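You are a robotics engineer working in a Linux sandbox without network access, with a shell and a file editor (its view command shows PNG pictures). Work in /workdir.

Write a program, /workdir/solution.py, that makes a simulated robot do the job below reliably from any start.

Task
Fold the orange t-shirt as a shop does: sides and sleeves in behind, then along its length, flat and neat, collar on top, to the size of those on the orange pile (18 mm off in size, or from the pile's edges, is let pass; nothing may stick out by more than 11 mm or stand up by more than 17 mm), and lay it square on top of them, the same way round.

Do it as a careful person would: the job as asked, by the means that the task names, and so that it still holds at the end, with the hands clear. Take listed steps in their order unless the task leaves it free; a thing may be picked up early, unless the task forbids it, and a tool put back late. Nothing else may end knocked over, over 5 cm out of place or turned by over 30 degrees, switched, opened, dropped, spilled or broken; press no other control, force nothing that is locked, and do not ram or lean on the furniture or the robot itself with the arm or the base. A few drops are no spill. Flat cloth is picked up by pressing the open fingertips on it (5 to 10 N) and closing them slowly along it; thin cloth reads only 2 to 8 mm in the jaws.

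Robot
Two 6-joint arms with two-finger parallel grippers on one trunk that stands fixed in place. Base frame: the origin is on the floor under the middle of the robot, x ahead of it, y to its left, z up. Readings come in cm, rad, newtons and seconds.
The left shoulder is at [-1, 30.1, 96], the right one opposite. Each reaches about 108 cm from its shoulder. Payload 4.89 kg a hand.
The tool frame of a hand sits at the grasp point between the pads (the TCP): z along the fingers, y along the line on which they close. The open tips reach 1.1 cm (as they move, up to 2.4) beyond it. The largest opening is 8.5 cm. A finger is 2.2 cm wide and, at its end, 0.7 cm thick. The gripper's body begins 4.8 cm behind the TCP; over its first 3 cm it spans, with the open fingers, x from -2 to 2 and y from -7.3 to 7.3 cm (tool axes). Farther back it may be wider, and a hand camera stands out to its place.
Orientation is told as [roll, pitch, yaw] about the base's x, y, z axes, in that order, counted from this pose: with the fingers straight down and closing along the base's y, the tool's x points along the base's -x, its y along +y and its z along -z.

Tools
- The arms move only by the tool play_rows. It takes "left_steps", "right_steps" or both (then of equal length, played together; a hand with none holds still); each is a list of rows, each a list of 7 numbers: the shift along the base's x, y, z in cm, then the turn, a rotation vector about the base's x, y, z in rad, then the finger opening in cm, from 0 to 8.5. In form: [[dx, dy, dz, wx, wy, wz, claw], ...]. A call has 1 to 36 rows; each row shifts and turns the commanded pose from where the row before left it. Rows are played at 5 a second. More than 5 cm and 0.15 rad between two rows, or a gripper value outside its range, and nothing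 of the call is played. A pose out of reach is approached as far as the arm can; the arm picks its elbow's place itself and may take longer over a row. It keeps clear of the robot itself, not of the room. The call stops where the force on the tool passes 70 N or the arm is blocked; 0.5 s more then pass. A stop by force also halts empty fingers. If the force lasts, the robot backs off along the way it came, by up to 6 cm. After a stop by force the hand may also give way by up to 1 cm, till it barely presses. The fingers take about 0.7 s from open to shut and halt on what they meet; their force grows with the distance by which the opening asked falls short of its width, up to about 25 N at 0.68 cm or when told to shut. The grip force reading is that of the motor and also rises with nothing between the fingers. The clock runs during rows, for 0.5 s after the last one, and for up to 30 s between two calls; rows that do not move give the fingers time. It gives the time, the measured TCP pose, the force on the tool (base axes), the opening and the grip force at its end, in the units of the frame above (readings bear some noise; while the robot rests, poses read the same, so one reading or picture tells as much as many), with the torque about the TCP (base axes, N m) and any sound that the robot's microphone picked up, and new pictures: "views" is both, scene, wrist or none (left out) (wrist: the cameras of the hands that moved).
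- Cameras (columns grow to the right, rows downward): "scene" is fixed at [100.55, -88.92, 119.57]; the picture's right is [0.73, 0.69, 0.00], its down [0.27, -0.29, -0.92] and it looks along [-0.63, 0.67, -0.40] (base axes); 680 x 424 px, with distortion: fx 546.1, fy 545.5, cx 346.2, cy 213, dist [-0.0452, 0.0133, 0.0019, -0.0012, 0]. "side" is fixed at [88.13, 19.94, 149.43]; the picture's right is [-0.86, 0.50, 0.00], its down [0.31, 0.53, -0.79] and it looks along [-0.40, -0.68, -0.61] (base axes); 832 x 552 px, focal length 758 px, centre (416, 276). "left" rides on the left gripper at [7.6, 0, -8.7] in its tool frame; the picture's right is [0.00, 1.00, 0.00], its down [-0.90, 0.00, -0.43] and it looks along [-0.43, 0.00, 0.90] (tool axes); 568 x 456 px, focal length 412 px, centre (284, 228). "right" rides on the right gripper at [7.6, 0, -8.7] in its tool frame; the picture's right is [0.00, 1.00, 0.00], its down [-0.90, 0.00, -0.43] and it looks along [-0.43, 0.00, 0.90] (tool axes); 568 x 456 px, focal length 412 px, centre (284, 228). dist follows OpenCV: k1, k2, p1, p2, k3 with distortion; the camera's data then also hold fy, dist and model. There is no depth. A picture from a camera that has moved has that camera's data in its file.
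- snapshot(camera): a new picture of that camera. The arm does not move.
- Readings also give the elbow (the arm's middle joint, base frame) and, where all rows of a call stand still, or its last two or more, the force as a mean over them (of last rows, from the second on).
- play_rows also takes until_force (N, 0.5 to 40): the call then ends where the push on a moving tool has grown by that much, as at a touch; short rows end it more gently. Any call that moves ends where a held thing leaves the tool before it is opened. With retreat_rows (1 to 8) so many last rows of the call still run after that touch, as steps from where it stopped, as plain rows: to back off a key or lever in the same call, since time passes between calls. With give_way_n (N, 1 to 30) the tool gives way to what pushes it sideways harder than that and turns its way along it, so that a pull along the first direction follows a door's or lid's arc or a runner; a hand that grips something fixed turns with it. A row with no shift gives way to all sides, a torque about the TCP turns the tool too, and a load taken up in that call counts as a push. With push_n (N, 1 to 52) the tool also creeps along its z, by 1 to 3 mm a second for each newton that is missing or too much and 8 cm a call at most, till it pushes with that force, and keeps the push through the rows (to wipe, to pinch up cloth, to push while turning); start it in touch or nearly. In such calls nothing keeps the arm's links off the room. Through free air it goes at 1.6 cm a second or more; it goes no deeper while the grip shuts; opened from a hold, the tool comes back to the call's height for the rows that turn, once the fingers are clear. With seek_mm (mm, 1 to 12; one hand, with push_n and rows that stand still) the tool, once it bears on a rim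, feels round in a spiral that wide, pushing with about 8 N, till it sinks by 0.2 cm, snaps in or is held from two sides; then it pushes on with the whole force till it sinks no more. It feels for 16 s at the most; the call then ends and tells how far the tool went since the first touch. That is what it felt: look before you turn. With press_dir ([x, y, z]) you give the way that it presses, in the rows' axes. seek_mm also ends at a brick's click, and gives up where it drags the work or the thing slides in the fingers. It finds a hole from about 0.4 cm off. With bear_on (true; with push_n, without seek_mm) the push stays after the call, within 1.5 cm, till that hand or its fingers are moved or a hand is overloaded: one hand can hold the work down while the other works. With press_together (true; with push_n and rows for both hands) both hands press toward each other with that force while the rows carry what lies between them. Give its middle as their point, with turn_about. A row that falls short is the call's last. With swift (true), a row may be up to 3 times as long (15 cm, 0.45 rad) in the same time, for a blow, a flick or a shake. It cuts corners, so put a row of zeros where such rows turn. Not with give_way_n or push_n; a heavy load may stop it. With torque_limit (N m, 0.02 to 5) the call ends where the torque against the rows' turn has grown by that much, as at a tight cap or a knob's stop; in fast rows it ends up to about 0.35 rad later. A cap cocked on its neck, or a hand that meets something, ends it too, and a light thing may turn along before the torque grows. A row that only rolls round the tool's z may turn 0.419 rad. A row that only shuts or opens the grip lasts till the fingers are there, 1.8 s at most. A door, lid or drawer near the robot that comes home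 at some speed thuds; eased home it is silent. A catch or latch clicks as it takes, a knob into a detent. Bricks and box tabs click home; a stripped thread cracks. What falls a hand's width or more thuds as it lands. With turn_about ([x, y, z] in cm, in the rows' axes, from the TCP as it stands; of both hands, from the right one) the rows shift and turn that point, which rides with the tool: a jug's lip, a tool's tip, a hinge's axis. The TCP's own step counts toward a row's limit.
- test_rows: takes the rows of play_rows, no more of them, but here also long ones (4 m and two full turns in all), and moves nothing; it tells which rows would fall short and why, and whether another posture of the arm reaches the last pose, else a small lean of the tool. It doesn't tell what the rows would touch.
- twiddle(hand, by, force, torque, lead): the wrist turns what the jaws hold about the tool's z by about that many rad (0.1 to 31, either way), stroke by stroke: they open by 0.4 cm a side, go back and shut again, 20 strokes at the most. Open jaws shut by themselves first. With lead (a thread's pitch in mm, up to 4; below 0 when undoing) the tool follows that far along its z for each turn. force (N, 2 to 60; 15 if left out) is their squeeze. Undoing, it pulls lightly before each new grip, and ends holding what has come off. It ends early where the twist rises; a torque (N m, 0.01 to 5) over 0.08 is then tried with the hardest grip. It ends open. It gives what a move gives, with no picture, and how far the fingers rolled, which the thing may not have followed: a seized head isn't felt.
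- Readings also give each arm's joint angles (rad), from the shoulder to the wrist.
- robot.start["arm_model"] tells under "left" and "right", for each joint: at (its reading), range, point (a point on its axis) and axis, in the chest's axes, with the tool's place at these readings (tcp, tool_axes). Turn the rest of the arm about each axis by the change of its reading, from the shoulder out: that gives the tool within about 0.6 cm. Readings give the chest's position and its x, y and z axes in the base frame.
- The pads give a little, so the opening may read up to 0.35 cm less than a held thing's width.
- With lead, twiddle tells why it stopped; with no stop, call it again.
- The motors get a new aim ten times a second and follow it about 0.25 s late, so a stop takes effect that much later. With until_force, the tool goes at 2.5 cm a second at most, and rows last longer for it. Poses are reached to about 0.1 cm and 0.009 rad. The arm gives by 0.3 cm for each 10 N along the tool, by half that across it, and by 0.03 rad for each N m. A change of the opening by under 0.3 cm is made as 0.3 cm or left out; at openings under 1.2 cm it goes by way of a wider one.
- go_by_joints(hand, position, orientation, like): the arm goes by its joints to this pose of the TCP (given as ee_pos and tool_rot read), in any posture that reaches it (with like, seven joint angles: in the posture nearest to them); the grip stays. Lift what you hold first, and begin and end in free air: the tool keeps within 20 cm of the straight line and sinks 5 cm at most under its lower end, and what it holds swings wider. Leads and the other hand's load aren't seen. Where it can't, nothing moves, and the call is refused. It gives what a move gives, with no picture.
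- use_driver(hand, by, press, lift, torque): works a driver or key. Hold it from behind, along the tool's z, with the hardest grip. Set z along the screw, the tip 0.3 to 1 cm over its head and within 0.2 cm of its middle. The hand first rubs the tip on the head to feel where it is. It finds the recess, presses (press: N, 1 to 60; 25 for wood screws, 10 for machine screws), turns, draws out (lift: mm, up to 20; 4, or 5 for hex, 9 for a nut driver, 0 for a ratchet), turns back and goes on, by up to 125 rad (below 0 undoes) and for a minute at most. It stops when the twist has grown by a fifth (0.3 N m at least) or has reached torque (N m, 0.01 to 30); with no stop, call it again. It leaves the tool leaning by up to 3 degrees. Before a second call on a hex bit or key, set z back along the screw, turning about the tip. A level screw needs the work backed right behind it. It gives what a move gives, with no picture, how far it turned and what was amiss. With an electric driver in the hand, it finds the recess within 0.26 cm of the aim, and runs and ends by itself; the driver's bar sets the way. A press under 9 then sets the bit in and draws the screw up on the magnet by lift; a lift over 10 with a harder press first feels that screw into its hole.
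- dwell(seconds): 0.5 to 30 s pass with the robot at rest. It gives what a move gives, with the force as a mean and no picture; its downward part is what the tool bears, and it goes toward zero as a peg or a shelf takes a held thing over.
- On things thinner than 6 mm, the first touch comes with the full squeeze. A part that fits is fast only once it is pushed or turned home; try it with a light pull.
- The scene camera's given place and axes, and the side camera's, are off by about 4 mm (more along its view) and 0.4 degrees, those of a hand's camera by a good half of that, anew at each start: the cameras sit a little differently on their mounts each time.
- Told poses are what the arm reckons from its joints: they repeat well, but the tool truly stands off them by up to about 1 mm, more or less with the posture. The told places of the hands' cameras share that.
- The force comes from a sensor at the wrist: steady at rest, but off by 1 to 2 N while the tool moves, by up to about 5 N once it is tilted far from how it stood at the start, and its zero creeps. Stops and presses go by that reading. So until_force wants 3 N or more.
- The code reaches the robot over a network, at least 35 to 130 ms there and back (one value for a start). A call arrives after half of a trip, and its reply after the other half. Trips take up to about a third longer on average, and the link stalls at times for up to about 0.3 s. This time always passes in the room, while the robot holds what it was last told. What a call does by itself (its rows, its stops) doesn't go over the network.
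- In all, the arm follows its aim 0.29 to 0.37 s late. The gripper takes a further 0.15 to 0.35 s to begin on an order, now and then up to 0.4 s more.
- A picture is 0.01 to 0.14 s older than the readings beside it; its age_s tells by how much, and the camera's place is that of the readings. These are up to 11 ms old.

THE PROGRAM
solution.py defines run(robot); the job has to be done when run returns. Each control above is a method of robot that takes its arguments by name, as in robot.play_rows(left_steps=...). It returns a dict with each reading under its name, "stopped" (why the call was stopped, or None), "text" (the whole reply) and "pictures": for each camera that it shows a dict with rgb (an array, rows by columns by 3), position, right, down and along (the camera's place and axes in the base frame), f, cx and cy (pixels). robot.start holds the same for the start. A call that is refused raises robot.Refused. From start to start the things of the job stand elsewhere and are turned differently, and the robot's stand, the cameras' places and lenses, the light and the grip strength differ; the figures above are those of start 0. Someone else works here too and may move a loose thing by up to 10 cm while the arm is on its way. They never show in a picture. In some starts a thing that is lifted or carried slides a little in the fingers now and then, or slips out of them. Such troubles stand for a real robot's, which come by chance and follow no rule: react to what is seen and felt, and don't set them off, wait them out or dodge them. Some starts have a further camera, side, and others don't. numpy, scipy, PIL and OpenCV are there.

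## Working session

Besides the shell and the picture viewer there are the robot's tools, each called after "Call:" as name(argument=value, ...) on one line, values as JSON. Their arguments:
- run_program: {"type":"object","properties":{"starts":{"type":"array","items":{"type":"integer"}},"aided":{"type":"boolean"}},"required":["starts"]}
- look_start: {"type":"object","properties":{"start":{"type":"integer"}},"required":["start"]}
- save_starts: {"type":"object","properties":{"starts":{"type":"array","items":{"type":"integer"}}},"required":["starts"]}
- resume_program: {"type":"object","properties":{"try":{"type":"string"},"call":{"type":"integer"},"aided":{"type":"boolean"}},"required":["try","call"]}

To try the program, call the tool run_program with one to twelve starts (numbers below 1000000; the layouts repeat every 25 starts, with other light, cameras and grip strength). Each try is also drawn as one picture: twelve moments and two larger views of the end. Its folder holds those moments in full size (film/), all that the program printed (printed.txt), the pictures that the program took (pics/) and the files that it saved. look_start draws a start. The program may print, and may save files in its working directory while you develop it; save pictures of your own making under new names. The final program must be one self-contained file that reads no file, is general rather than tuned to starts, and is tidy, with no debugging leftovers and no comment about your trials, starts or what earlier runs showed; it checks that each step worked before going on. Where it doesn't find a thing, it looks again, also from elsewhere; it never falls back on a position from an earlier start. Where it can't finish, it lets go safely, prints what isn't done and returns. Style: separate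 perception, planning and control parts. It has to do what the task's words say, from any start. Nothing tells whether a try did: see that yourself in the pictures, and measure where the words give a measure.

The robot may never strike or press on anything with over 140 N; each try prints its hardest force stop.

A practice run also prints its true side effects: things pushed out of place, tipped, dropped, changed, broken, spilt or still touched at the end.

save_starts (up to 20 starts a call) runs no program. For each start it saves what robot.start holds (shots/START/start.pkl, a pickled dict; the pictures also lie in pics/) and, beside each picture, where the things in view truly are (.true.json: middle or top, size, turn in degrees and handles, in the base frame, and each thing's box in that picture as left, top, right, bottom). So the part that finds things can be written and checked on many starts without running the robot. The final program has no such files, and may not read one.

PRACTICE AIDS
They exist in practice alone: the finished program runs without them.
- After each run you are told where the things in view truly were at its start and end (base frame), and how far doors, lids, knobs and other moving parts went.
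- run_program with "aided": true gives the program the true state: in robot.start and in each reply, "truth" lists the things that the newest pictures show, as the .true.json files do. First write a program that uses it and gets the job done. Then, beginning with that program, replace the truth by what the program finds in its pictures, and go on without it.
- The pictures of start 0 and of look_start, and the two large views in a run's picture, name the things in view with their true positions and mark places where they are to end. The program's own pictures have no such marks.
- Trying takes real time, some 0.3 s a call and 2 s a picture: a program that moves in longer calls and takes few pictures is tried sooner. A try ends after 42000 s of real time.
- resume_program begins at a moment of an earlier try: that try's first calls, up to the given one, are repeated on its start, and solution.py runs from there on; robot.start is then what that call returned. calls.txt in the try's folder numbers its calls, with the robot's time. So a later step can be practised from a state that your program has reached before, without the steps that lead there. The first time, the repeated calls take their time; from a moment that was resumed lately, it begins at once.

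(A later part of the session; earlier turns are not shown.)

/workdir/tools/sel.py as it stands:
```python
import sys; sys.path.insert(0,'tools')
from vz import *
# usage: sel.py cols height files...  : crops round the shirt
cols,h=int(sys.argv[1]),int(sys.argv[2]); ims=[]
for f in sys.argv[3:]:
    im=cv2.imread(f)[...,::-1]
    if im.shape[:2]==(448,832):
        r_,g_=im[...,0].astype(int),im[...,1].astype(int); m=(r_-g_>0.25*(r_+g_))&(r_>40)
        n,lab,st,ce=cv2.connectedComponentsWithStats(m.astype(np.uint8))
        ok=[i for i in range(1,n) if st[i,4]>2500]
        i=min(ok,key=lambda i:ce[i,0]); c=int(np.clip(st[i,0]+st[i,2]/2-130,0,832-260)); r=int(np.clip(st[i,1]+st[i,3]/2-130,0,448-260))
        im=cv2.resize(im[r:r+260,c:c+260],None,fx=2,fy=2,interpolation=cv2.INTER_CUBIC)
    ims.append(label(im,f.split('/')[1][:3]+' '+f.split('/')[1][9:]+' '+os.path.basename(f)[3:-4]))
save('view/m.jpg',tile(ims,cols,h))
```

```bash
cd /workdir; R=runs/040_start; python3 tools/sel.py 5 380 ${R}212/top0[89]* ${R}212/top10* ${R}212/top1[67]* ${R}213/top1[123]* ${R}215/top09* ${R}215/top10* ${R}215/top11* ${R}206/top1[012]*  ${R}206/top29*
```

```text
(no output)
```

View /workdir/view/m.jpg

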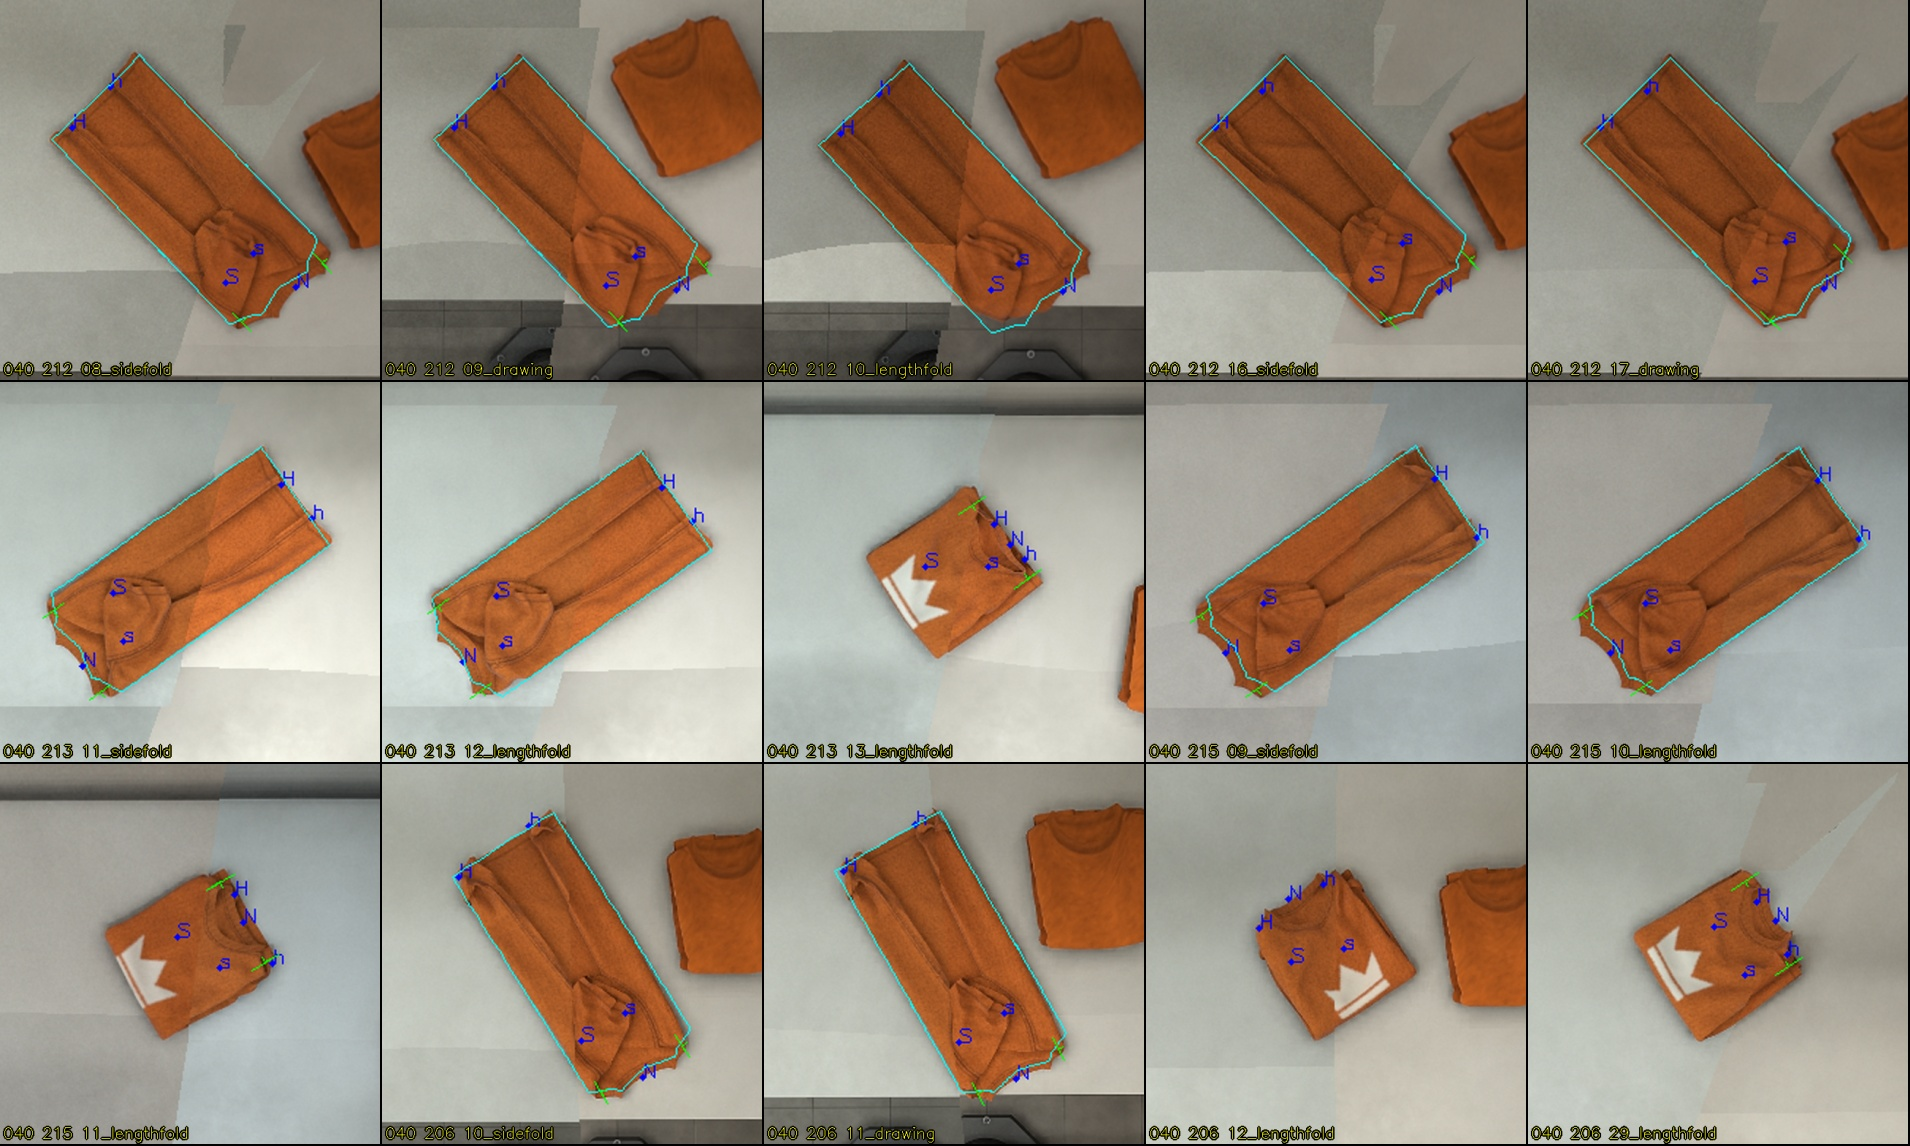

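```bash
cd /workdir; ls runs/040_start219/pics | grep -c true; ls shots | head -3; cat $(ls shots/*/pics/*right*.true.json | head -1) | tr -d ' \n' | cut -c1-1500; echo; R=runs/040_start; python3 tools/sel.py 5 380 ${R}205/top0[78]* ${R}212/top2[23]* ${R}221/top1[89]* ${R}221/top2[67]* ${R}206/top1[789]* ${R}212/top3[456]*; grep -A4 -E 'LOCATE' ${R}205/log.txt | head -5; grep -E 'DEMAND' ${R}{205,206,212,221}/log.txt | cut -c1-220
```

```text
0
0
1
10
{"time_s":0.0,"things":[{"name":"oranget-shirt","centre":[75.2,-42.0,77.5],"corners":[[64.1,-35.6,74.4],[72.7,-52.1,74.6],[85.7,-48.0,74.7],[78.8,-33.4,75.0]],"top_z":86.8,"own_corners":[[67.1,-41.8,74.2],[74.6,-39.8,74.1],[77.1,-51.8,74.1],[68.9,-34.9,74.3]],"lies_open":0.17,"neck":[84.6,-47.0,74.2],"box":[280,324,430,456]}]}

  LOCATE [73.   6.3] 128.5 match 0.862
    side 1 [18.5, 18.7, 18.6, 18.6, 18.4, 18.3, 18.3, 22.3, 24.6, 26.9, 21.6]
    side -1 [-8.6, -9.4, -10.0, -10.3, -10.6, -10.5, -10.4, -10.3, -10.3, -10.4, -10.6]
    end 1 [46.7, 48.2, 47.1, 47.1, 48.1, 48.8, 47.4]
    end -1 [0.6, -0.7, -0.1, -0.0, 0.2, 0.4, 0.6]
runs/040_start205/log.txt:  DEMAND 0 {'the outline is wrong': 0.92, 'the hem is crooked': 0.47, 'the right fold is crooked': 1.17, 'the left side is uneven': 0.67}
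runs/040_start205/log.txt:  DEMAND 0 {'the outline is wrong': 0.67, 'the hem is crooked': 0.05, 'the right side is uneven': 0.21, 'the left fold is crooked': 0.57}
runs/040_start205/log.txt:  DEMAND 0 {'the outline is wrong': 0.44, 'the hem is crooked': 0.23, 'the right fold is crooked': 0.31, 'the left fold is crooked': 0.71}
runs/040_start205/log.txt:  DEMAND 0 {'the size is wrong': 0.63, 'the shoulders miss the hem': 0.65, 'a side is crooked': 0.46, "the front isn't on top": 0.16}
runs/040_start205/log.txt:  DEMAND 0 {'it sticks out': 0.58, 'it leaves the pile bare': 0.0, 'it stands up': 0.57, "the front isn't on top": 0.18}
runs/040_start206/log.txt:  DEMAND 0 {'the outline is wrong': 0.46, 'the hem is crooked': 0.4, 'the right side is uneven': 0.26, 'the left fold is crooked': 0.29}
runs/040_start206/log.txt:  DEMAND 0 {'the outline is wrong': 0.35, 'the hem is crooked': 0.56, 'the right fold is crooked': 0.31, 'the left fold is crooked': 0.74}
runs/040_start206/log.txt:  DEMAND 0 {'the outline is wrong': 0.32, 'the hem is crooked': 0.43, 'the right fold is crooked': 0.26, 'the left fold is crooked': 0.61}
runs/040_start206/log.txt:  DEMAND 0 {'the size is wrong': 0.39, 'the shoulders miss the hem': 0.52, 'a side is crooked': 1.2, "the front isn't on top": 0.19}
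runs/040_start206/log.txt:  DEMAND 0 {'the outline is wrong': 0.51, 'the hem is crooked': 0.07, 'the right fold is crooked': 0.37, 'the left side is uneven': 0.42}
runs/040_start206/log.txt:  DEMAND 0 {'the outline is wrong': 0.33, 'the hem is crooked': 0.16, 'the right fold is crooked': 0.31, 'the left fold is crooked': 0.36}
runs/040_start206/log.txt:  DEMAND 0 {'the outline is wrong': 0.33, 'the hem is crooked': 0.22, 'the right fold is crooked': 0.34, 'the left fold is crooked': 0.35}
runs/040_start206/log.txt:  DEMAND 0 {'the size is wrong': 0.24, 'the shoulders miss the hem': 0.72, 'a side is crooked': 0.59, "the front isn't on top": 0.16}
runs/040_start206/log.txt:  DEMAND 0 {'it sticks out': 0.97, 'it leaves the pile bare': 1.07, 'it stands up': 1.33, "the front isn't on top": 0.17}
runs/040_start212/log.txt:  DEMAND 0 {'the outline is wrong': 0.63, 'the hem is crooked': 0.32, 'the right side is uneven': 0.37, 'the left fold is crooked': 0.61}
runs/040_start212/log.txt:  DEMAND 0 {'the outline is wrong': 0.45, 'the hem is crooked': 0.41, 'the right fold is crooked': 0.36, 'the left fold is crooked': 0.32}
runs/040_start212/log.txt:  DEMAND 0 {'the outline is wrong': 0.4, 'the hem is crooked': 0.39, 'the right fold is crooked': 0.51, 'the left fold is crooked': 0.56}
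runs/040_start212/log.txt:  DEMAND 0 {'the outline is wrong': 0.39, 'the hem is crooked': 0.43, 'the right fold is crooked': 1.25, 'the left fold is crooked': 0.49}
runs/040_start212/log.txt:  DEMAND 0 {'the outline is wrong': 0.48, 'the hem is crooked': 0.29, 'the right side is uneven': 0.31, 'the left fold is crooked': 0.52}
runs/040_start212/log.txt:  DEMAND 0 {'the outline is wrong': 0.49, 'the hem is crooked': 0.33, 'the right fold is crooked': 0.45, 'the left fold is crooked': 0.43}
runs/040_start212/log.txt:  DEMAND 0 {'the outline is wrong': 0.4, 'the hem is crooked': 0.33, 'the right fold is crooked': 0.54, 'the left fold is crooked': 0.4}
runs/040_start212/log.txt:  DEMAND 0 {'the outline is wrong': 0.81, 'the hem is crooked': 1.08, 'the right fold is crooked': 0.58, 'the left side is uneven': 2.86}
runs/040_start221/log.txt:  DEMAND 0 {'the outline is wrong': 0.44, 'the hem is crooked': 0.11, 'the right fold is crooked': 0.36, 'the left side is uneven': 0.4}
runs/040_start221/log.txt:  DEMAND 0 {'the outline is wrong': 0.34, 'the hem is crooked': 0.52, 'the right fold is crooked': 0.21, 'the left fold is crooked': 0.29}
runs/040_start221/log.txt:  DEMAND 0 {'the size is wrong': 0.43, 'the shoulders miss the hem': 0.67, 'a side is crooked': 0.84, "the front isn't on top": 0.15}
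runs/040_start221/log.txt:  DEMAND 0 {'it sticks out': 1.46, 'it leaves the pile bare': 2.39, 'it stands up': 1.33, "the front isn't on top": 0.17}
runs/040_start221/log.txt:  DEMAND 0 {'the outline is wrong': 0.7, 'the hem is crooked': 0.5, 'the right side is uneven': 2.2, 'the left fold is crooked': 0.86}
runs/040_start221/log.txt:  DEMAND 0 {'the outline is wrong': 0.95, 'the hem is crooked': 0.97, 'the right fold is crooked': 0.24, 'the left side is uneven': 1.05}
```

View /workdir/view/m.jpg

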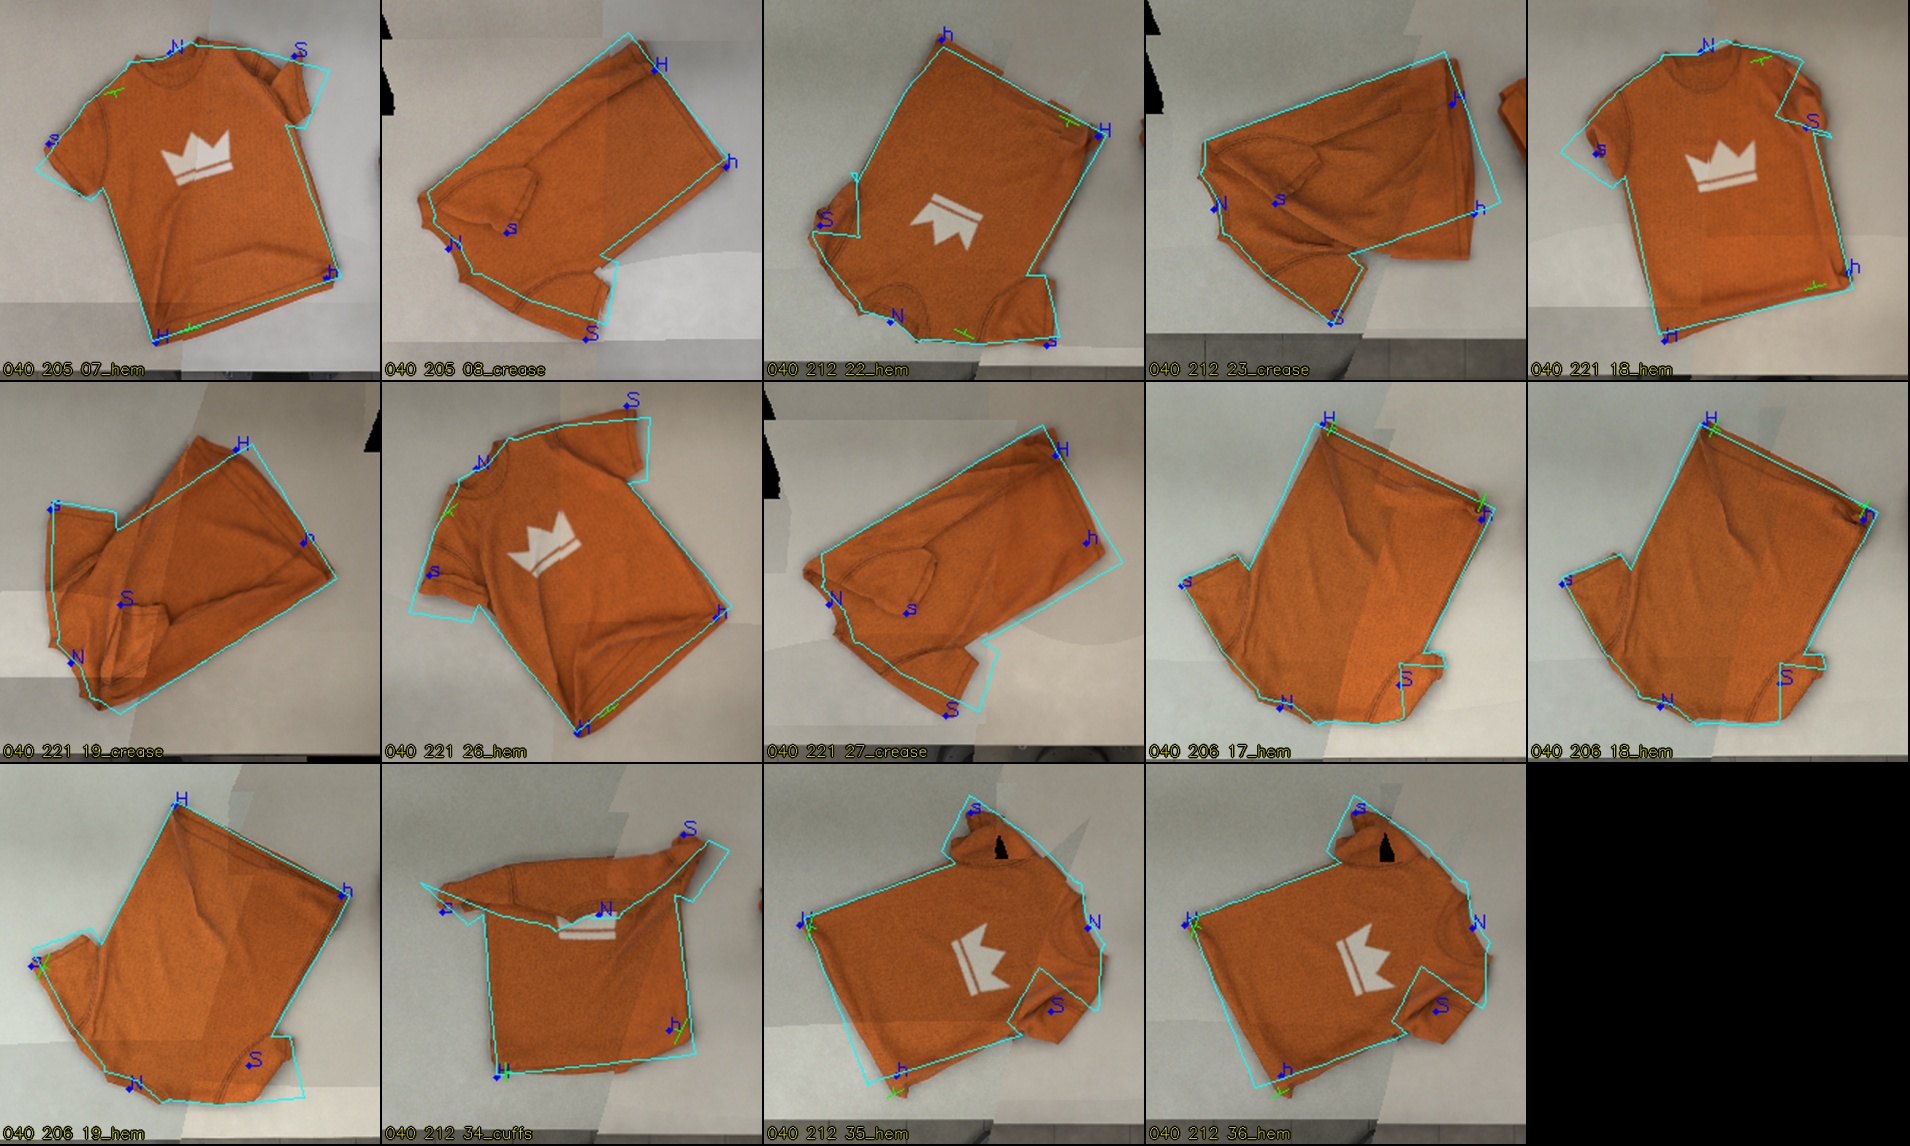

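```bash
cd /workdir; cat > tools/crs.py <<'EOF'
import re,glob,sys,numpy as np,ast
out=[]
for d in sorted(glob.glob('runs/0*')):
    if int(d[5:8])<int(sys.argv[1]): continue
    try: L=open(d+'/log.txt').read().split('\n')
    except: continue
    mv=''
    for i,l in enumerate(L[:-3]):
        if l.startswith('MOVE'): mv=l[5:l.index('{')].strip()
        if 'LOOK' in l: k=l.split()[1]
        if l.startswith('  truth'): t=ast.literal_eval(l[l.index('{'):])
        if 'push_n' in l and 'push_n' not in L[i+1] and mv=='crease':
            P=r'([LR])\[([^\]]*)\] \[([^\]]*)\] F\[([^\]]*)\] o(\S+) g(\S+)'
            hs=list(zip(*(re.findall(P,L[i+j]) for j in range(3))))
            if len(hs)<2: continue
            hem=np.mean(t['own_corners'][:2],0)
            hs.sort(key=lambda h:np.linalg.norm(np.array(h[0][1].split(','),float)-hem))
            nxt=next((x for x in L[i:] if 'DEMAND' in x or 'PUTDOWN' in x),'')
            res=ast.literal_eval(nxt[nxt.index('{'):]) if 'DEMAND' in nxt else {nxt[:30]:9}
            w=max(res,key=res.get)
            out.append((float(hs[0][1][4]),d[5:].replace('start','')+' '+k+' '+' | '.join(f"{a[0]} z{a[1].split(',')[2]} tilt{np.hypot(*map(float,a[2].split(',')[:2])):.2f} Fz{a[3].split(',')[2]}>{b[3].split(',')[2]} o{b[4]}>{c[4]} g{b[5]}" for a,b,c in hs)+f'  {res[w]} {w[4:] if res[w]>.9 else ""}'))
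for o in sorted(out): print(o[1])
EOF
python3 tools/crs.py 35; grep -n -A6 'MOVE hem' runs/040_start212/log.txt | tail -16 | cut -c1-380
```

```text
040_212 22 R z76.8 tilt0.52 Fz4.6>4.5 o0.19>0.19 g31.3 | L z76.5 tilt0.00 Fz7.4>5.0 o0.53>0.47 g4.6  2.86 left side is uneven
035_130 7 L z76.4 tilt0.00 Fz3.1>0.9 o0.21>0.21 g27.7 | R z77.2 tilt0.31 Fz4.9>0.3 o0.32>0.32 g27.6  1.85 left side is uneven
035_130 17 L z76.5 tilt0.05 Fz7.6>0.5 o0.24>0.21 g27.4 | R z76.5 tilt0.00 Fz5.9>4.4 o0.49>0.32 g3.6  9 OWN None
036_150 10 L z76.6 tilt0.00 Fz5.6>5.3 o0.24>0.2 g42.0 | R z76.5 tilt0.00 Fz7.1>3.8 o0.29>0.29 g42.0  0.72 
036_155 5 R z76.5 tilt0.00 Fz7.0>5.0 o0.24>0.24 g26.1 | L z76.6 tilt0.00 Fz4.4>5.1 o0.53>0.44 g5.1  1.29 left side is uneven
040_215 7 R z76.5 tilt0.00 Fz4.6>2.9 o0.24>0.24 g27.5 | L z76.5 tilt0.00 Fz5.1>5.6 o0.36>0.36 g28.0  0.65 
036_162 6 R z77.2 tilt0.15 Fz5.4>1.9 o0.27>0.24 g5.8 | L z76.6 tilt0.00 Fz5.2>3.9 o0.48>0.44 g4.0  1.69 left side is uneven
040_206 8 L z76.5 tilt0.00 Fz4.9>2.4 o0.27>0.24 g38.8 | R z76.4 tilt0.00 Fz6.9>5.5 o0.32>0.32 g38.9  0.46 
037_192 5 R z76.7 tilt0.00 Fz5.7>3.4 o0.29>0.23 g39.6 | L z76.5 tilt0.00 Fz7.4>7.5 o0.47>0.44 g4.8  0.49 
040_221 26 R z76.5 tilt0.00 Fz5.9>3.2 o0.29>0.29 g4.4 | L z76.4 tilt0.00 Fz8.6>5.8 o0.56>0.36 g3.2  1.05 left side is uneven
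035_146 5 R z76.6 tilt0.00 Fz5.2>4.4 o0.32>0.32 g14.5 | L z76.5 tilt0.01 Fz5.1>5.6 o0.48>0.48 g5.4  0.56 
037_176 28 R z76.5 tilt0.00 Fz5.6>4.2 o0.32>0.32 g29.6 | L z76.5 tilt0.00 Fz7.8>5.9 o0.36>0.36 g7.9  0.59 
040_200 11 R z76.5 tilt0.00 Fz6.1>4.4 o0.35>0.35 g14.9 | L z76.4 tilt0.00 Fz6.4>4.7 o0.41>0.35 g10.9  0.59 
035_127 5 L z76.5 tilt0.00 Fz5.9>5.8 o0.36>0.2 g3.5 | R z76.5 tilt0.00 Fz7.6>5.6 o0.48>0.28 g5.6  0.51 
037_176 6 R z76.5 tilt0.00 Fz6.8>4.7 o0.36>0.36 g7.0 | L z76.5 tilt0.01 Fz7.6>6.8 o0.43>0.41 g6.9  0.67 
037_181 13 R z76.5 tilt0.00 Fz6.9>4.6 o0.36>0.36 g20.1 | L z76.6 tilt0.00 Fz4.4>2.9 o0.48>0.44 g4.1  0.72 
040_221 18 R z76.6 tilt0.01 Fz5.6>3.1 o0.36>0.33 g4.9 | L z76.6 tilt0.06 Fz5.7>3.9 o0.48>0.33 g4.4  2.2 right side is uneven
037_192 14 R z76.8 tilt0.00 Fz5.7>4.1 o0.39>0.36 g39.7 | L z76.6 tilt0.09 Fz6.3>2.1 o0.36>0.36 g8.0  0.69 
040_202 5 R z76.8 tilt0.00 Fz4.8>3.1 o0.39>0.36 g5.6 | L z76.5 tilt0.00 Fz6.7>4.6 o0.51>0.45 g4.4  0.61 
037_181 23 L z76.7 tilt0.00 Fz4.6>5.7 o0.4>0.29 g19.2 | R z76.4 tilt0.00 Fz8.9>7.3 o0.52>0.4 g4.4  0.7 
037_183 11 R z76.5 tilt0.00 Fz5.1>5.2 o0.4>0.36 g6.5 | L z76.5 tilt0.00 Fz5.6>3.8 o0.32>0.32 g40.9  0.76 
040_213 9 R z76.6 tilt0.00 Fz5.2>3.9 o0.4>0.4 g10.5 | L z76.5 tilt0.00 Fz5.3>5.7 o0.43>0.43 g6.2  0.5 
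040_223 7 R z76.6 tilt0.00 Fz6.2>4.6 o0.4>0.4 g8.4 | L z76.5 tilt0.00 Fz5.3>5.1 o0.52>0.32 g4.0  0.81 
040_205 11 R z76.5 tilt0.00 Fz7.3>5.1 o0.41>0.41 g6.5 | L z76.6 tilt0.00 Fz5.0>5.6 o0.48>0.44 g7.2  0.67 
040_205 7 R z76.5 tilt0.00 Fz8.9>6.8 o0.41>0.24 g3.1 | L z76.6 tilt0.00 Fz4.8>5.2 o0.51>0.31 g3.9  1.17 right fold is crooked
037_176 18 R z76.6 tilt0.00 Fz5.2>4.7 o0.43>0.41 g6.9 | L z76.5 tilt0.00 Fz5.1>2.1 o0.41>0.41 g5.3  0.62 
040_212 14 L z76.6 tilt0.00 Fz5.0>4.8 o0.43>0.28 g5.0 | R z76.5 tilt0.00 Fz5.9>4.8 o0.53>0.31 g5.0  0.52 
040_212 6 L z76.6 tilt0.00 Fz5.9>5.1 o0.43>0.4 g5.7 | R z76.6 tilt0.05 Fz5.4>3.5 o0.43>0.31 g3.8  0.63 
035_127 14 L z76.5 tilt0.05 Fz4.7>3.8 o0.44>0.44 g4.8 | R z76.5 tilt0.00 Fz4.7>4.8 o0.4>0.28 g3.9  0.55 
036_148 8 R z76.6 tilt0.00 Fz6.3>3.2 o0.44>0.28 g3.3 | L z76.5 tilt0.00 Fz4.7>3.2 o0.48>0.32 g4.3  0.74 
036_149 8 R z76.6 tilt0.00 Fz6.5>4.5 o0.44>0.44 g5.5 | L z76.5 tilt0.00 Fz4.8>3.5 o0.48>0.44 g5.6  0.85 
040_219 7 R z76.5 tilt0.00 Fz5.2>3.0 o0.44>0.41 g5.2 | L z76.6 tilt0.00 Fz5.2>4.9 o0.41>0.41 g6.2  0.67 
040_221 5 R z76.6 tilt0.01 Fz6.8>4.8 o0.44>0.44 g5.1 | L z76.5 tilt0.00 Fz6.5>4.3 o0.29>0.29 g32.7  0.44 
035_132 17 R z76.5 tilt0.00 Fz5.3>4.8 o0.47>0.31 g4.4 | L z76.5 tilt0.00 Fz4.3>3.2 o0.43>0.43 g11.9  0.59 
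037_178 6 R z76.5 tilt0.00 Fz5.1>5.4 o0.48>0.44 g4.0 | L z76.5 tilt0.01 Fz7.5>4.4 o0.48>0.44 g4.6  0.63 
040_206 25 R z76.4 tilt0.00 Fz7.0>5.7 o0.49>0.32 g3.9 | L z76.5 tilt0.00 Fz5.1>4.7 o0.41>0.35 g12.2  0.51 
040_218 6 R z76.6 tilt0.00 Fz7.2>5.3 o0.49>0.23 g3.6 | L z76.4 tilt0.00 Fz5.9>6.2 o0.42>0.34 g9.8  0.48 
035_132 14 R z76.5 tilt0.00 Fz5.8>4.8 o0.51>0.27 g5.2 | L z76.5 tilt0.00 Fz5.9>4.0 o0.39>0.39 g7.6  1.64 left side is uneven
037_187 26 R z76.9 tilt0.68 Fz3.6>3.0 o0.51>0.49 g4.7 | L z76.6 tilt0.00 Fz6.9>3.8 o0.59>0.32 g3.2  2.05 hem is crooked
037_181 29 L z76.6 tilt0.00 Fz5.2>3.4 o0.52>0.48 g3.7 | R z76.5 tilt0.00 Fz6.7>5.5 o0.44>0.4 g6.3  0.65 
035_129 7 R z76.5 tilt0.00 Fz7.9>5.7 o0.53>0.32 g3.5 | L z76.6 tilt0.00 Fz6.4>5.7 o0.32>0.32 g33.3  0.51 
040_210 11 R z76.6 tilt0.00 Fz7.8>5.8 o0.56>0.32 g3.4 | L z76.5 tilt0.00 Fz6.4>3.9 o0.52>0.32 g3.6  0.76 
037_187 6 L z76.7 tilt0.18 Fz5.2>2.9 o0.57>0.35 g3.9 | R z76.6 tilt0.00 Fz6.3>5.2 o0.57>0.32 g3.7  0.94 hem is crooked
036_150 24 L z76.9 tilt0.21 Fz4.5>2.9 o0.59>0.44 g10.3 | R z76.5 tilt0.00 Fz8.2>4.8 o0.33>0.33 g41.3  1.8 right side is uneven
--
787:MOVE hem {'left': ([79.6, 63.4], [79.4, 63.3, 75.4]), 'right': ([51.9, 47.4], [52.1, 47.5, 75.4])} way [-0.5   0.87] slack 0.5
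788-#630 [9064s] t=1205.1 n=16   L[77.2,60.5,99.4] [0.04,0.02,0.99] F[-0.1,-0.5,0.4] o4.65 g0.0 R[52.6,36.7,99.4] [0.13,-0.44,0.32] F[-0.1,1.2,1.0] o3.35 g0.1 left hand out of reach, approached as far as the arm can: row 10 (row 10: the arm would meet the other arm; short by 0.9 cm and 0.035 rad) right hand out of reach, approached as far as the arm can: row 10 (row 10: the arm
789-#631 [9064s] t=1206.0 n=7   L[77.3,60.6,98.6] [0.04,0.02,1.0] F[0.5,-0.8,-0.6] o4.65 g0.0 R[52.6,37.0,98.7] [0.14,-0.44,0.32] F[0.0,1.0,1.5] o3.35 g0.1 left hand out of reach, approached as far as the arm can: row 1 (row 1: the arm would meet the other arm; short by 0.9 cm and 0.017 rad) right hand out of reach, approached as far as the arm can: row 1 (row 1: the arm would 
790-#632 [9065s] t=1206.9 n=6   L[77.4,60.6,98.4] [0.04,0.02,1.01] F[1.1,-0.4,0.2] o4.65 g0.0 R[52.3,38.2,96.7] [0.13,-0.46,0.34] F[-0.7,0.8,1.1] o3.35 g0.2 left hand out of reach, approached as far as the arm can: row 1 (row 1: the arm would meet the other arm; short by 1.7 cm and 0.035 rad)
791-PUTDOWN a place is out of reach
792-#633 [9066s] t=1209.6 n=10   L[66.2,52.6,123.1] [-0.0,0.33,-0.0] F[-0.6,-1.3,1.2] o8.53 g0.0 R[54.8,8.0,121.0] [0.0,0.14,0.0] F[-0.8,0.5,-0.2] o8.53 g0.1
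793-#634 snap left
--
812:MOVE hem {'left': ([79.7, 63.4], [79.4, 63.3, 75.4]), 'right': ([51.9, 47.4], [52.1, 47.5, 75.4])} way [-0.5   0.87] slack 0.5
813-#651 [9080s] t=1222.6 n=16   L[77.4,60.6,99.4] [0.04,0.03,0.91] F[0.5,-1.1,0.7] o4.65 g0.0 R[52.7,36.7,99.3] [0.12,-0.44,0.33] F[0.1,1.1,1.1] o3.32 g0.0 left hand out of reach, approached as far as the arm can: row 10 (row 10: the arm would meet the other arm; short by 1.1 cm and 0.035 rad) right hand out of reach, approached as far as the arm can: row 10 (row 10: the arm w
814-#652 [9080s] t=1223.5 n=7   L[77.4,60.6,98.8] [0.04,0.03,0.93] F[0.3,-0.6,0.0] o4.65 g0.0 R[52.6,37.1,98.6] [0.13,-0.44,0.34] F[-0.4,0.9,1.0] o3.32 g0.0 left hand out of reach, approached as far as the arm can: row 1 (row 1: the arm would meet the other arm; short by 0.9 cm and 0.017 rad) right hand out of reach, approached as far as the arm can: row 1 (row 1: the arm would
815-#653 [9081s] t=1224.4 n=6   L[77.4,60.6,98.5] [0.04,0.03,0.93] F[0.9,-1.0,0.5] o4.65 g0.0 R[52.4,38.2,96.8] [0.13,-0.46,0.35] F[-0.1,1.1,1.3] o3.32 g0.1 left hand out of reach, approached as far as the arm can: row 1 (row 1: the arm would meet the other arm; short by 1.6 cm and 0.035 rad)
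816-PUTDOWN a place is out of reach
817-#654 [9082s] t=1227.1 n=10   L[66.2,52.6,123.2] [-0.0,0.32,0.0] F[-0.7,-0.8,0.9] o8.53 g0.0 R[54.8,8.0,121.0] [0.0,0.14,-0.0] F[-0.5,0.5,-0.3] o8.53 g0.0
818-#655 snap left
```

```bash
cd /workdir; cat tools/offline.py; cat tools/mock.py | head -120; for s in runs/04*_start* runs/03[567]_start*; do echo $(( ${s##*start} % 25 )) $(grep -m1 PILE\ True $s/log.txt | sed 's/np.float64//g; s/z=([0-9.]*),//'); done | sort -n | cut -c1-130
```

```text
import sys,re,glob,types; sys.path.insert(0,'/workdir')
import numpy as np, cv2, solution as S
def load(run,k):
    f=glob.glob(f'{run}/raw{k:02d}_*.png')[0]; rgb=np.ascontiguousarray(cv2.imread(f)[...,::-1])
    v=S.TopView.__new__(S.TopView); v.rgb=rgb; v.seen=rgb.any(-1); v.orange=S.orange(rgb)&v.seen; v.pale=v.seen&(rgb[...,2]>0.6*rgb[...,0])
    l=[l for l in open(run+'/log.txt') if l.startswith('  PILE True')][0]
    m=re.match(r'\s+PILE True \[\s*([-\d.]+)\s+([-\d.]+)\s*\] ([-\d.]+) \[\s*([-\d.]+)\s+([-\d.]+)\s*\]',l)
    pile=S.Box(S.Frame((float(m[1]),float(m[2])),S.heading(np.radians(float(m[3])+90))),np.array([float(m[4]),float(m[5])]))
    table=S.Table(*[float(x) for x in re.findall(r'=(?:np.float64\()?([-\d.]+)',l)])
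    return S.Cloth(v,v.blobs(pile.outside(S.MAP_XY)<3)[0]),table,pile
"""Kinematic stand-in for the robot; the table picture follows what the job means to do."""
import sys,os,pickle,time; sys.path.insert(0,'/workdir')
import numpy as np, cv2
from scipy.spatial.transform import Rotation as R
import solution as S
L={0:((76,-80),-77,46,20),1:((59,-34.4),-112,25.75,65.5),3:((57,-37.2),-99,30.75,55),4:((49.4,-38.6),-85,20.5,59.75),6:((82.6,-29.9),-84,46,68),7:((50.9,-16),-117,21,75),8:((41.6,-20.6),-92,20.75,69.75),12:((80.7,-10.3),-65,46,80),17:((64.8,-41.2),-113,35.5,59.75),21:((65.4,-46),-98,35,55),9:((65.1,-18.1),-109,30,73)}
class Refused(Exception): pass
class Mock:
    Refused=Refused
    def __init__(s,k):
        s.c,s.yaw,s.near,s.left=L[k]
        s.p={'left':np.array([53.,s.left-42,101]),'right':np.array([56.,s.left-85,105])}; s.R={h:R.identity() for h in s.p}; s.o={h:8.5 for h in s.p}
        s.clock=0; s.start=s.reply(); s.start['pictures']={}; s.worst=0
        s.paint(); s.show(S.Frame((s.near+32,s.c[1]+36),(1,0)).world([(0,13),(6,3),(12,0),(5,-5),(0,-11),(-5,-3),(-11,2),(-4,5)]))
    def paint(s):
        s.base=np.full((*S.MAP_SHAPE,3),60,np.uint8); s.fill(s.base,[(s.near,s.left),(s.near+72,s.left),(s.near+72,s.left-130),(s.near,s.left-130)],(200,190,175))
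        f=S.Frame(s.c,S.heading(np.radians(s.yaw+90))); s.fill(s.base,f.world(np.array([(1,1),(1,-1),(-1,-1),(-1,1)])*(10.3,11.6)),(200,90,30))
        for r in (4,5,6): cv2.polylines(s.base,[s.px(f.world((0,11.6)+r*S.heading(np.linspace(np.pi,2*np.pi,20))))],False,(150,60,20),1)
    def px(s,P): return np.stack(S.xy_to_cell(P)[::-1],-1).round().astype(np.int32)
    def fill(s,im,P,c): cv2.fillPoly(im,[s.px(P)],c)
    def show(s,P,crown=None):
        s.shown=P,crown; s.im=s.base.copy(); s.fill(s.im,P,(200,90,30))
        if crown is not None: s.fill(s.im,crown+np.array([(4,4),(4,-4),(-4,-4),(-4,4)]),(210,200,190))
    def reply(s):
        d={'stopped':None,'text':'every row is in reach','clock':round(s.clock,1),'pictures':{}}
        for h in s.p:
            d.update({h+'_ee_pos':s.p[h].tolist(),h+'_tool_rot':s.R[h].as_euler('xyz').tolist(),h+'_contact_force':[0,0,6*(s.p[h][2]<83)],h+'_opening':max(s.o[h],.3),h+'_grip_force':40 if s.o[h]==0 else 0})
        return d
    def play_rows(s,left_steps=None,right_steps=None,**k):
        if left_steps and right_steps: assert len(left_steps)==len(right_steps)
        for h,rows in (('left',left_steps),('right',right_steps)):
            if not rows: continue
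            assert 1<=len(rows)<=36
            for r in rows:
                assert np.linalg.norm(r[:3])<=5 and np.linalg.norm(r[3:6])<=.15 and 0<=r[6]<=8.5,r
                s.p[h]=s.p[h]+r[:3]; s.R[h]=R.from_rotvec(r[3:6])*s.R[h]; s.o[h]=r[6]
            n=len(rows)
        s.clock+=n/5+.6
        d=s.reply()
        if 'until_force' in k and any(r and r[0][2]<0 for r in (left_steps,right_steps)):
            for h,rows in (('left',left_steps),('right',right_steps)):
                fl=76.3+4.1*(np.linalg.norm(s.p[h][:2]-s.c)<8)
                if rows and s.p[h][2]<fl: s.p[h][2]=fl; d=s.reply(); d['stopped']='touch'
        return d
    def test_rows(s,**k): return {'text':'every row is in reach','stopped':None}
    def dwell(s,**k): return s.reply()
    def snapshot(s,camera):
        d=s.reply()
        if camera in s.p:
            A=s.R[camera].as_matrix()@np.diag([-1,1,-1]); c=dict(position=s.p[camera]+A@[7.6,0,-8.7],right=A@[0,1,0],down=A@[-.903,0,-.43],along=A@[-.43,0,.903],f=412.,cx=284.,cy=228.)
            v,u=np.indices((456,568)); ray=c['along']+((u+.5-284)/412)[...,None]*c['right']+((v+.5-228)/412)[...,None]*c['down']
            z=77 if s.p[camera][2]<118 and camera=='right' else 74.6
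            P=c['position']+ray*((z-c['position'][2])/ray[...,2])[...,None]; r,cc=S.xy_to_cell(P[...,:2])
            c['rgb']=cv2.remap(s.im,cc.astype(np.float32),r.astype(np.float32),cv2.INTER_LINEAR); d['pictures']={camera:c}
        return d
k=int(sys.argv[1]); m=Mock(k); O=S.OUTLINE; st={}
def dense(P,n=12): return np.vstack([a+(b-a)*np.linspace(0,1,n)[:,None] for a,b in zip(P,np.roll(P,-1,0))])
SQ=np.array([(1,1),(1,-1),(-1,-1),(-1,1)])
p0=S.Hands.perform
def perform(h,mv):
    p0(h,mv); end=np.mean([r[-1][0][:2] for r in mv.lay.values()],0); drag=np.array(mv.release.way)
    if mv.name=='string': m.show(S.Frame(end,-drag).world([(0,-2),(9,30),(0,50),(-9,30)]))
    elif mv.name in('ends','cuffs','side'): m.show(S.Frame(end-34*drag,drag).world(np.clip(dense(O),(-99,0),(99,34))))
    elif mv.name=='hem': f=S.Frame(end+2*drag,-drag); m.show(f.world(O),f.world(S.PRINT_MIDDLE))
    elif mv.name=='crease':
        a=S.normal_of(drag); up=a*np.sign(-a[0]); sg=np.sign(drag@S.normal_of(up)); st['f']=f=S.Frame(end-22*up-10.2*drag,up)
        m.show(f.world(np.clip(dense(O),(-99 if sg>0 else -10.2,0),(10.2 if sg>0 else 99,99))))
    elif mv.name=='side fold': m.show(st['f'].world(np.clip(dense(O),(-10.2,0),(10.2,99))))
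    elif mv.name=='drawing': st['f']=f=S.Frame(mv.outcome-23.5*mv.up,mv.up); m.show(f.world(np.clip(dense(O),(-10.2,0),(10.2,99))))
    elif mv.name=='length fold': f=S.Frame(end+3.4*drag,-drag); m.show(f.world(SQ*(10.4,11.6)+(0,11.6)),f.world((0,18)))
    else: m.show(S.Frame(end-7*drag,drag).world(SQ*(10.4,11.9)),end-12*drag)
S.Hands.perform=perform
pu0=S.Hands.push
def push(h,hand,box,way,length):
    pu0(h,hand,box,way,length); m.c=np.array(m.c)+way*length; P,cr=m.shown; on=np.linalg.norm(P.mean(0)-box.frame.origin)<8
    m.paint(); m.show(P+on*way*length,cr+on*way*length)
S.Hands.push=push
r0=S.Relief.__init__
def rinit(r,pics,frame,lo,hi):
    r0(r,pics,frame,lo,lo+.3); r.z=np.full(r.z.shape,76.3 if lo<73.9 else 80.3); r.known=(np.abs(r.uv)<10).all(-1)
S.Relief.__init__=rinit
os.makedirs(f'/tmp/mock/m_start{k}',exist_ok=True); os.chdir(f'/tmp/mock/m_start{k}'); os.system('rm -f *')
t=time.time(); S.run(m); print('ok',k,round(m.clock),round(time.time()-t))
0 PILE True [ 75.3 -80.3] -77.7 [20.8 23.1] top 78.12 Table( near=(45.5), far=(116.0), left=(20.25))
0 PILE True [ 75.7 -79.9] -77.3 [21. 23.4] top 78.14 Table( near=(45.75), far=(117.0), left=(20.0))
1 PILE True [ 58.9 -34.9] -111.8 [20.8 23.4] top 78.07 Table( near=(26.0), far=(97.25), left=(65.0))
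2 PILE True [ 55. -31.2] -72.1 [21. 23.4] top 77.97 Table( near=(21.0), far=(92.5), left=(70.25))
2 PILE True [ 55.5 -31.1] -72.4 [21. 23.4] top 78.12 Table( near=(21.0), far=(92.0), left=(69.5))
3 PILE True [ 57.4 -37.5] -98.1 [21.2 23.7] top 77.95 Table( near=(30.75), far=(103.0), left=(54.75))
4 PILE True [ 49.4 -38.7] -85.2 [20.8 23.3] top 77.87 Table( near=(21.25), far=(92.25), left=(59.25))
5 PILE True [ 49.5 -28.9] -80.8 [21.1 23.4] top 78.02 Table( near=(21.0), far=(92.25), left=(65.0))
5 PILE True [ 49.8 -28.9] -80.5 [21.3 23.7] top 77.94 Table( near=(21.25), far=(92.5), left=(64.75))
5 PILE True [ 50. -28.9] -80.3 [21.1 23.5] top 78.08 Table( near=(21.5), far=(92.25), left=(64.75))
6 PILE True [ 82.1 -30.1] -83.5 [21. 23.4] top 78.1 Table( near=(45.5), far=(117.5), left=(70.25))
6 PILE True [ 82.4 -30. ] -83.1 [21. 23.5] top 78.04 Table( near=(45.75), far=(117.25), left=(69.5))
6 PILE True [ 82.5 -30.1] -83.4 [21.1 23.6] top 78.14 Table( near=(45.25), far=(116.5), left=(69.75))
7 PILE True [ 50.6 -16.3] -116.6 [21. 23.7] top 78.1 Table( near=(20.75), far=(92.25), left=(74.75))
8 PILE True [ 41.3 -20.8] -91.9 [20.7 23.2] top 78.11 Table( near=(21.0), far=(92.0), left=(69.75))
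10 PILE True [ 58.1 -23.9] -68.2 [21. 23.4] top 78.16 Table( near=(31.0), far=(102.25), left=(63.75))
12 PILE True [ 80.4 -10.5] -64.7 [21. 23.2] top 78.01 Table( near=(45.5), far=(117.0), left=(80.0))
12 PILE True [ 80.5 -10.4] -64.3 [20.9 23.3] top 78.18 Table( near=(45.5), far=(116.75), left=(79.5))
12 PILE True [ 80.5 -10.5] -64.2 [21. 23.3] top 78.17 Table( near=(45.5), far=(117.25), left=(79.5))
12 PILE True [ 80.5 -10.6] -64.7 [21.2 23.5] top 77.92 Table( near=(45.75), far=(119.0), left=(79.75))
13 PILE True [ 55.9 -29.4] -100.6 [21. 23.5] top 78.07 Table( near=(26.0), far=(97.25), left=(60.0))
15 PILE True [ 50.6 -39.7] -86.4 [20.7 23.2] top 77.99 Table( near=(25.75), far=(97.0), left=(60.25))
17 PILE True [ 64.4 -41.5] -112.1 [20.9 23.5] top 78.13 Table( near=(35.75), far=(106.75), left=(60.25))
18 PILE True [ 52.1 -33.5] -74.6 [20.9 23.3] top 78.18 Table( near=(25.75), far=(97.25), left=(65.0))
19 PILE True [ 48.2 -37. ] -90.0 [20.5 23. ] top 78.11 Table( near=(21.25), far=(92.75), left=(54.75))
21 PILE True [ 65.2 -46.6] -96.3 [21. 23.7] top 78.16 Table( near=(30.75), far=(102.0), left=(54.75))
21 PILE True [ 65.5 -46.3] -97.6 [20.9 23.4] top 78.04 Table( near=(30.75), far=(102.25), left=(54.75))
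23 PILE True [ 64.4 -45.8] -71.1 [21. 23.5] top 78.18 Table( near=(35.75), far=(107.0), left=(50.0))
23 PILE True [ 65.2 -45.7] -70.3 [21. 23.5] top 78.14 Table( near=(36.25), far=(108.25), left=(49.5))
24 PILE True [ 46.6 -22.4] -98.1 [21. 23.4] top 78.09 Table( near=(21.0), far=(92.25), left=(64.25))
```

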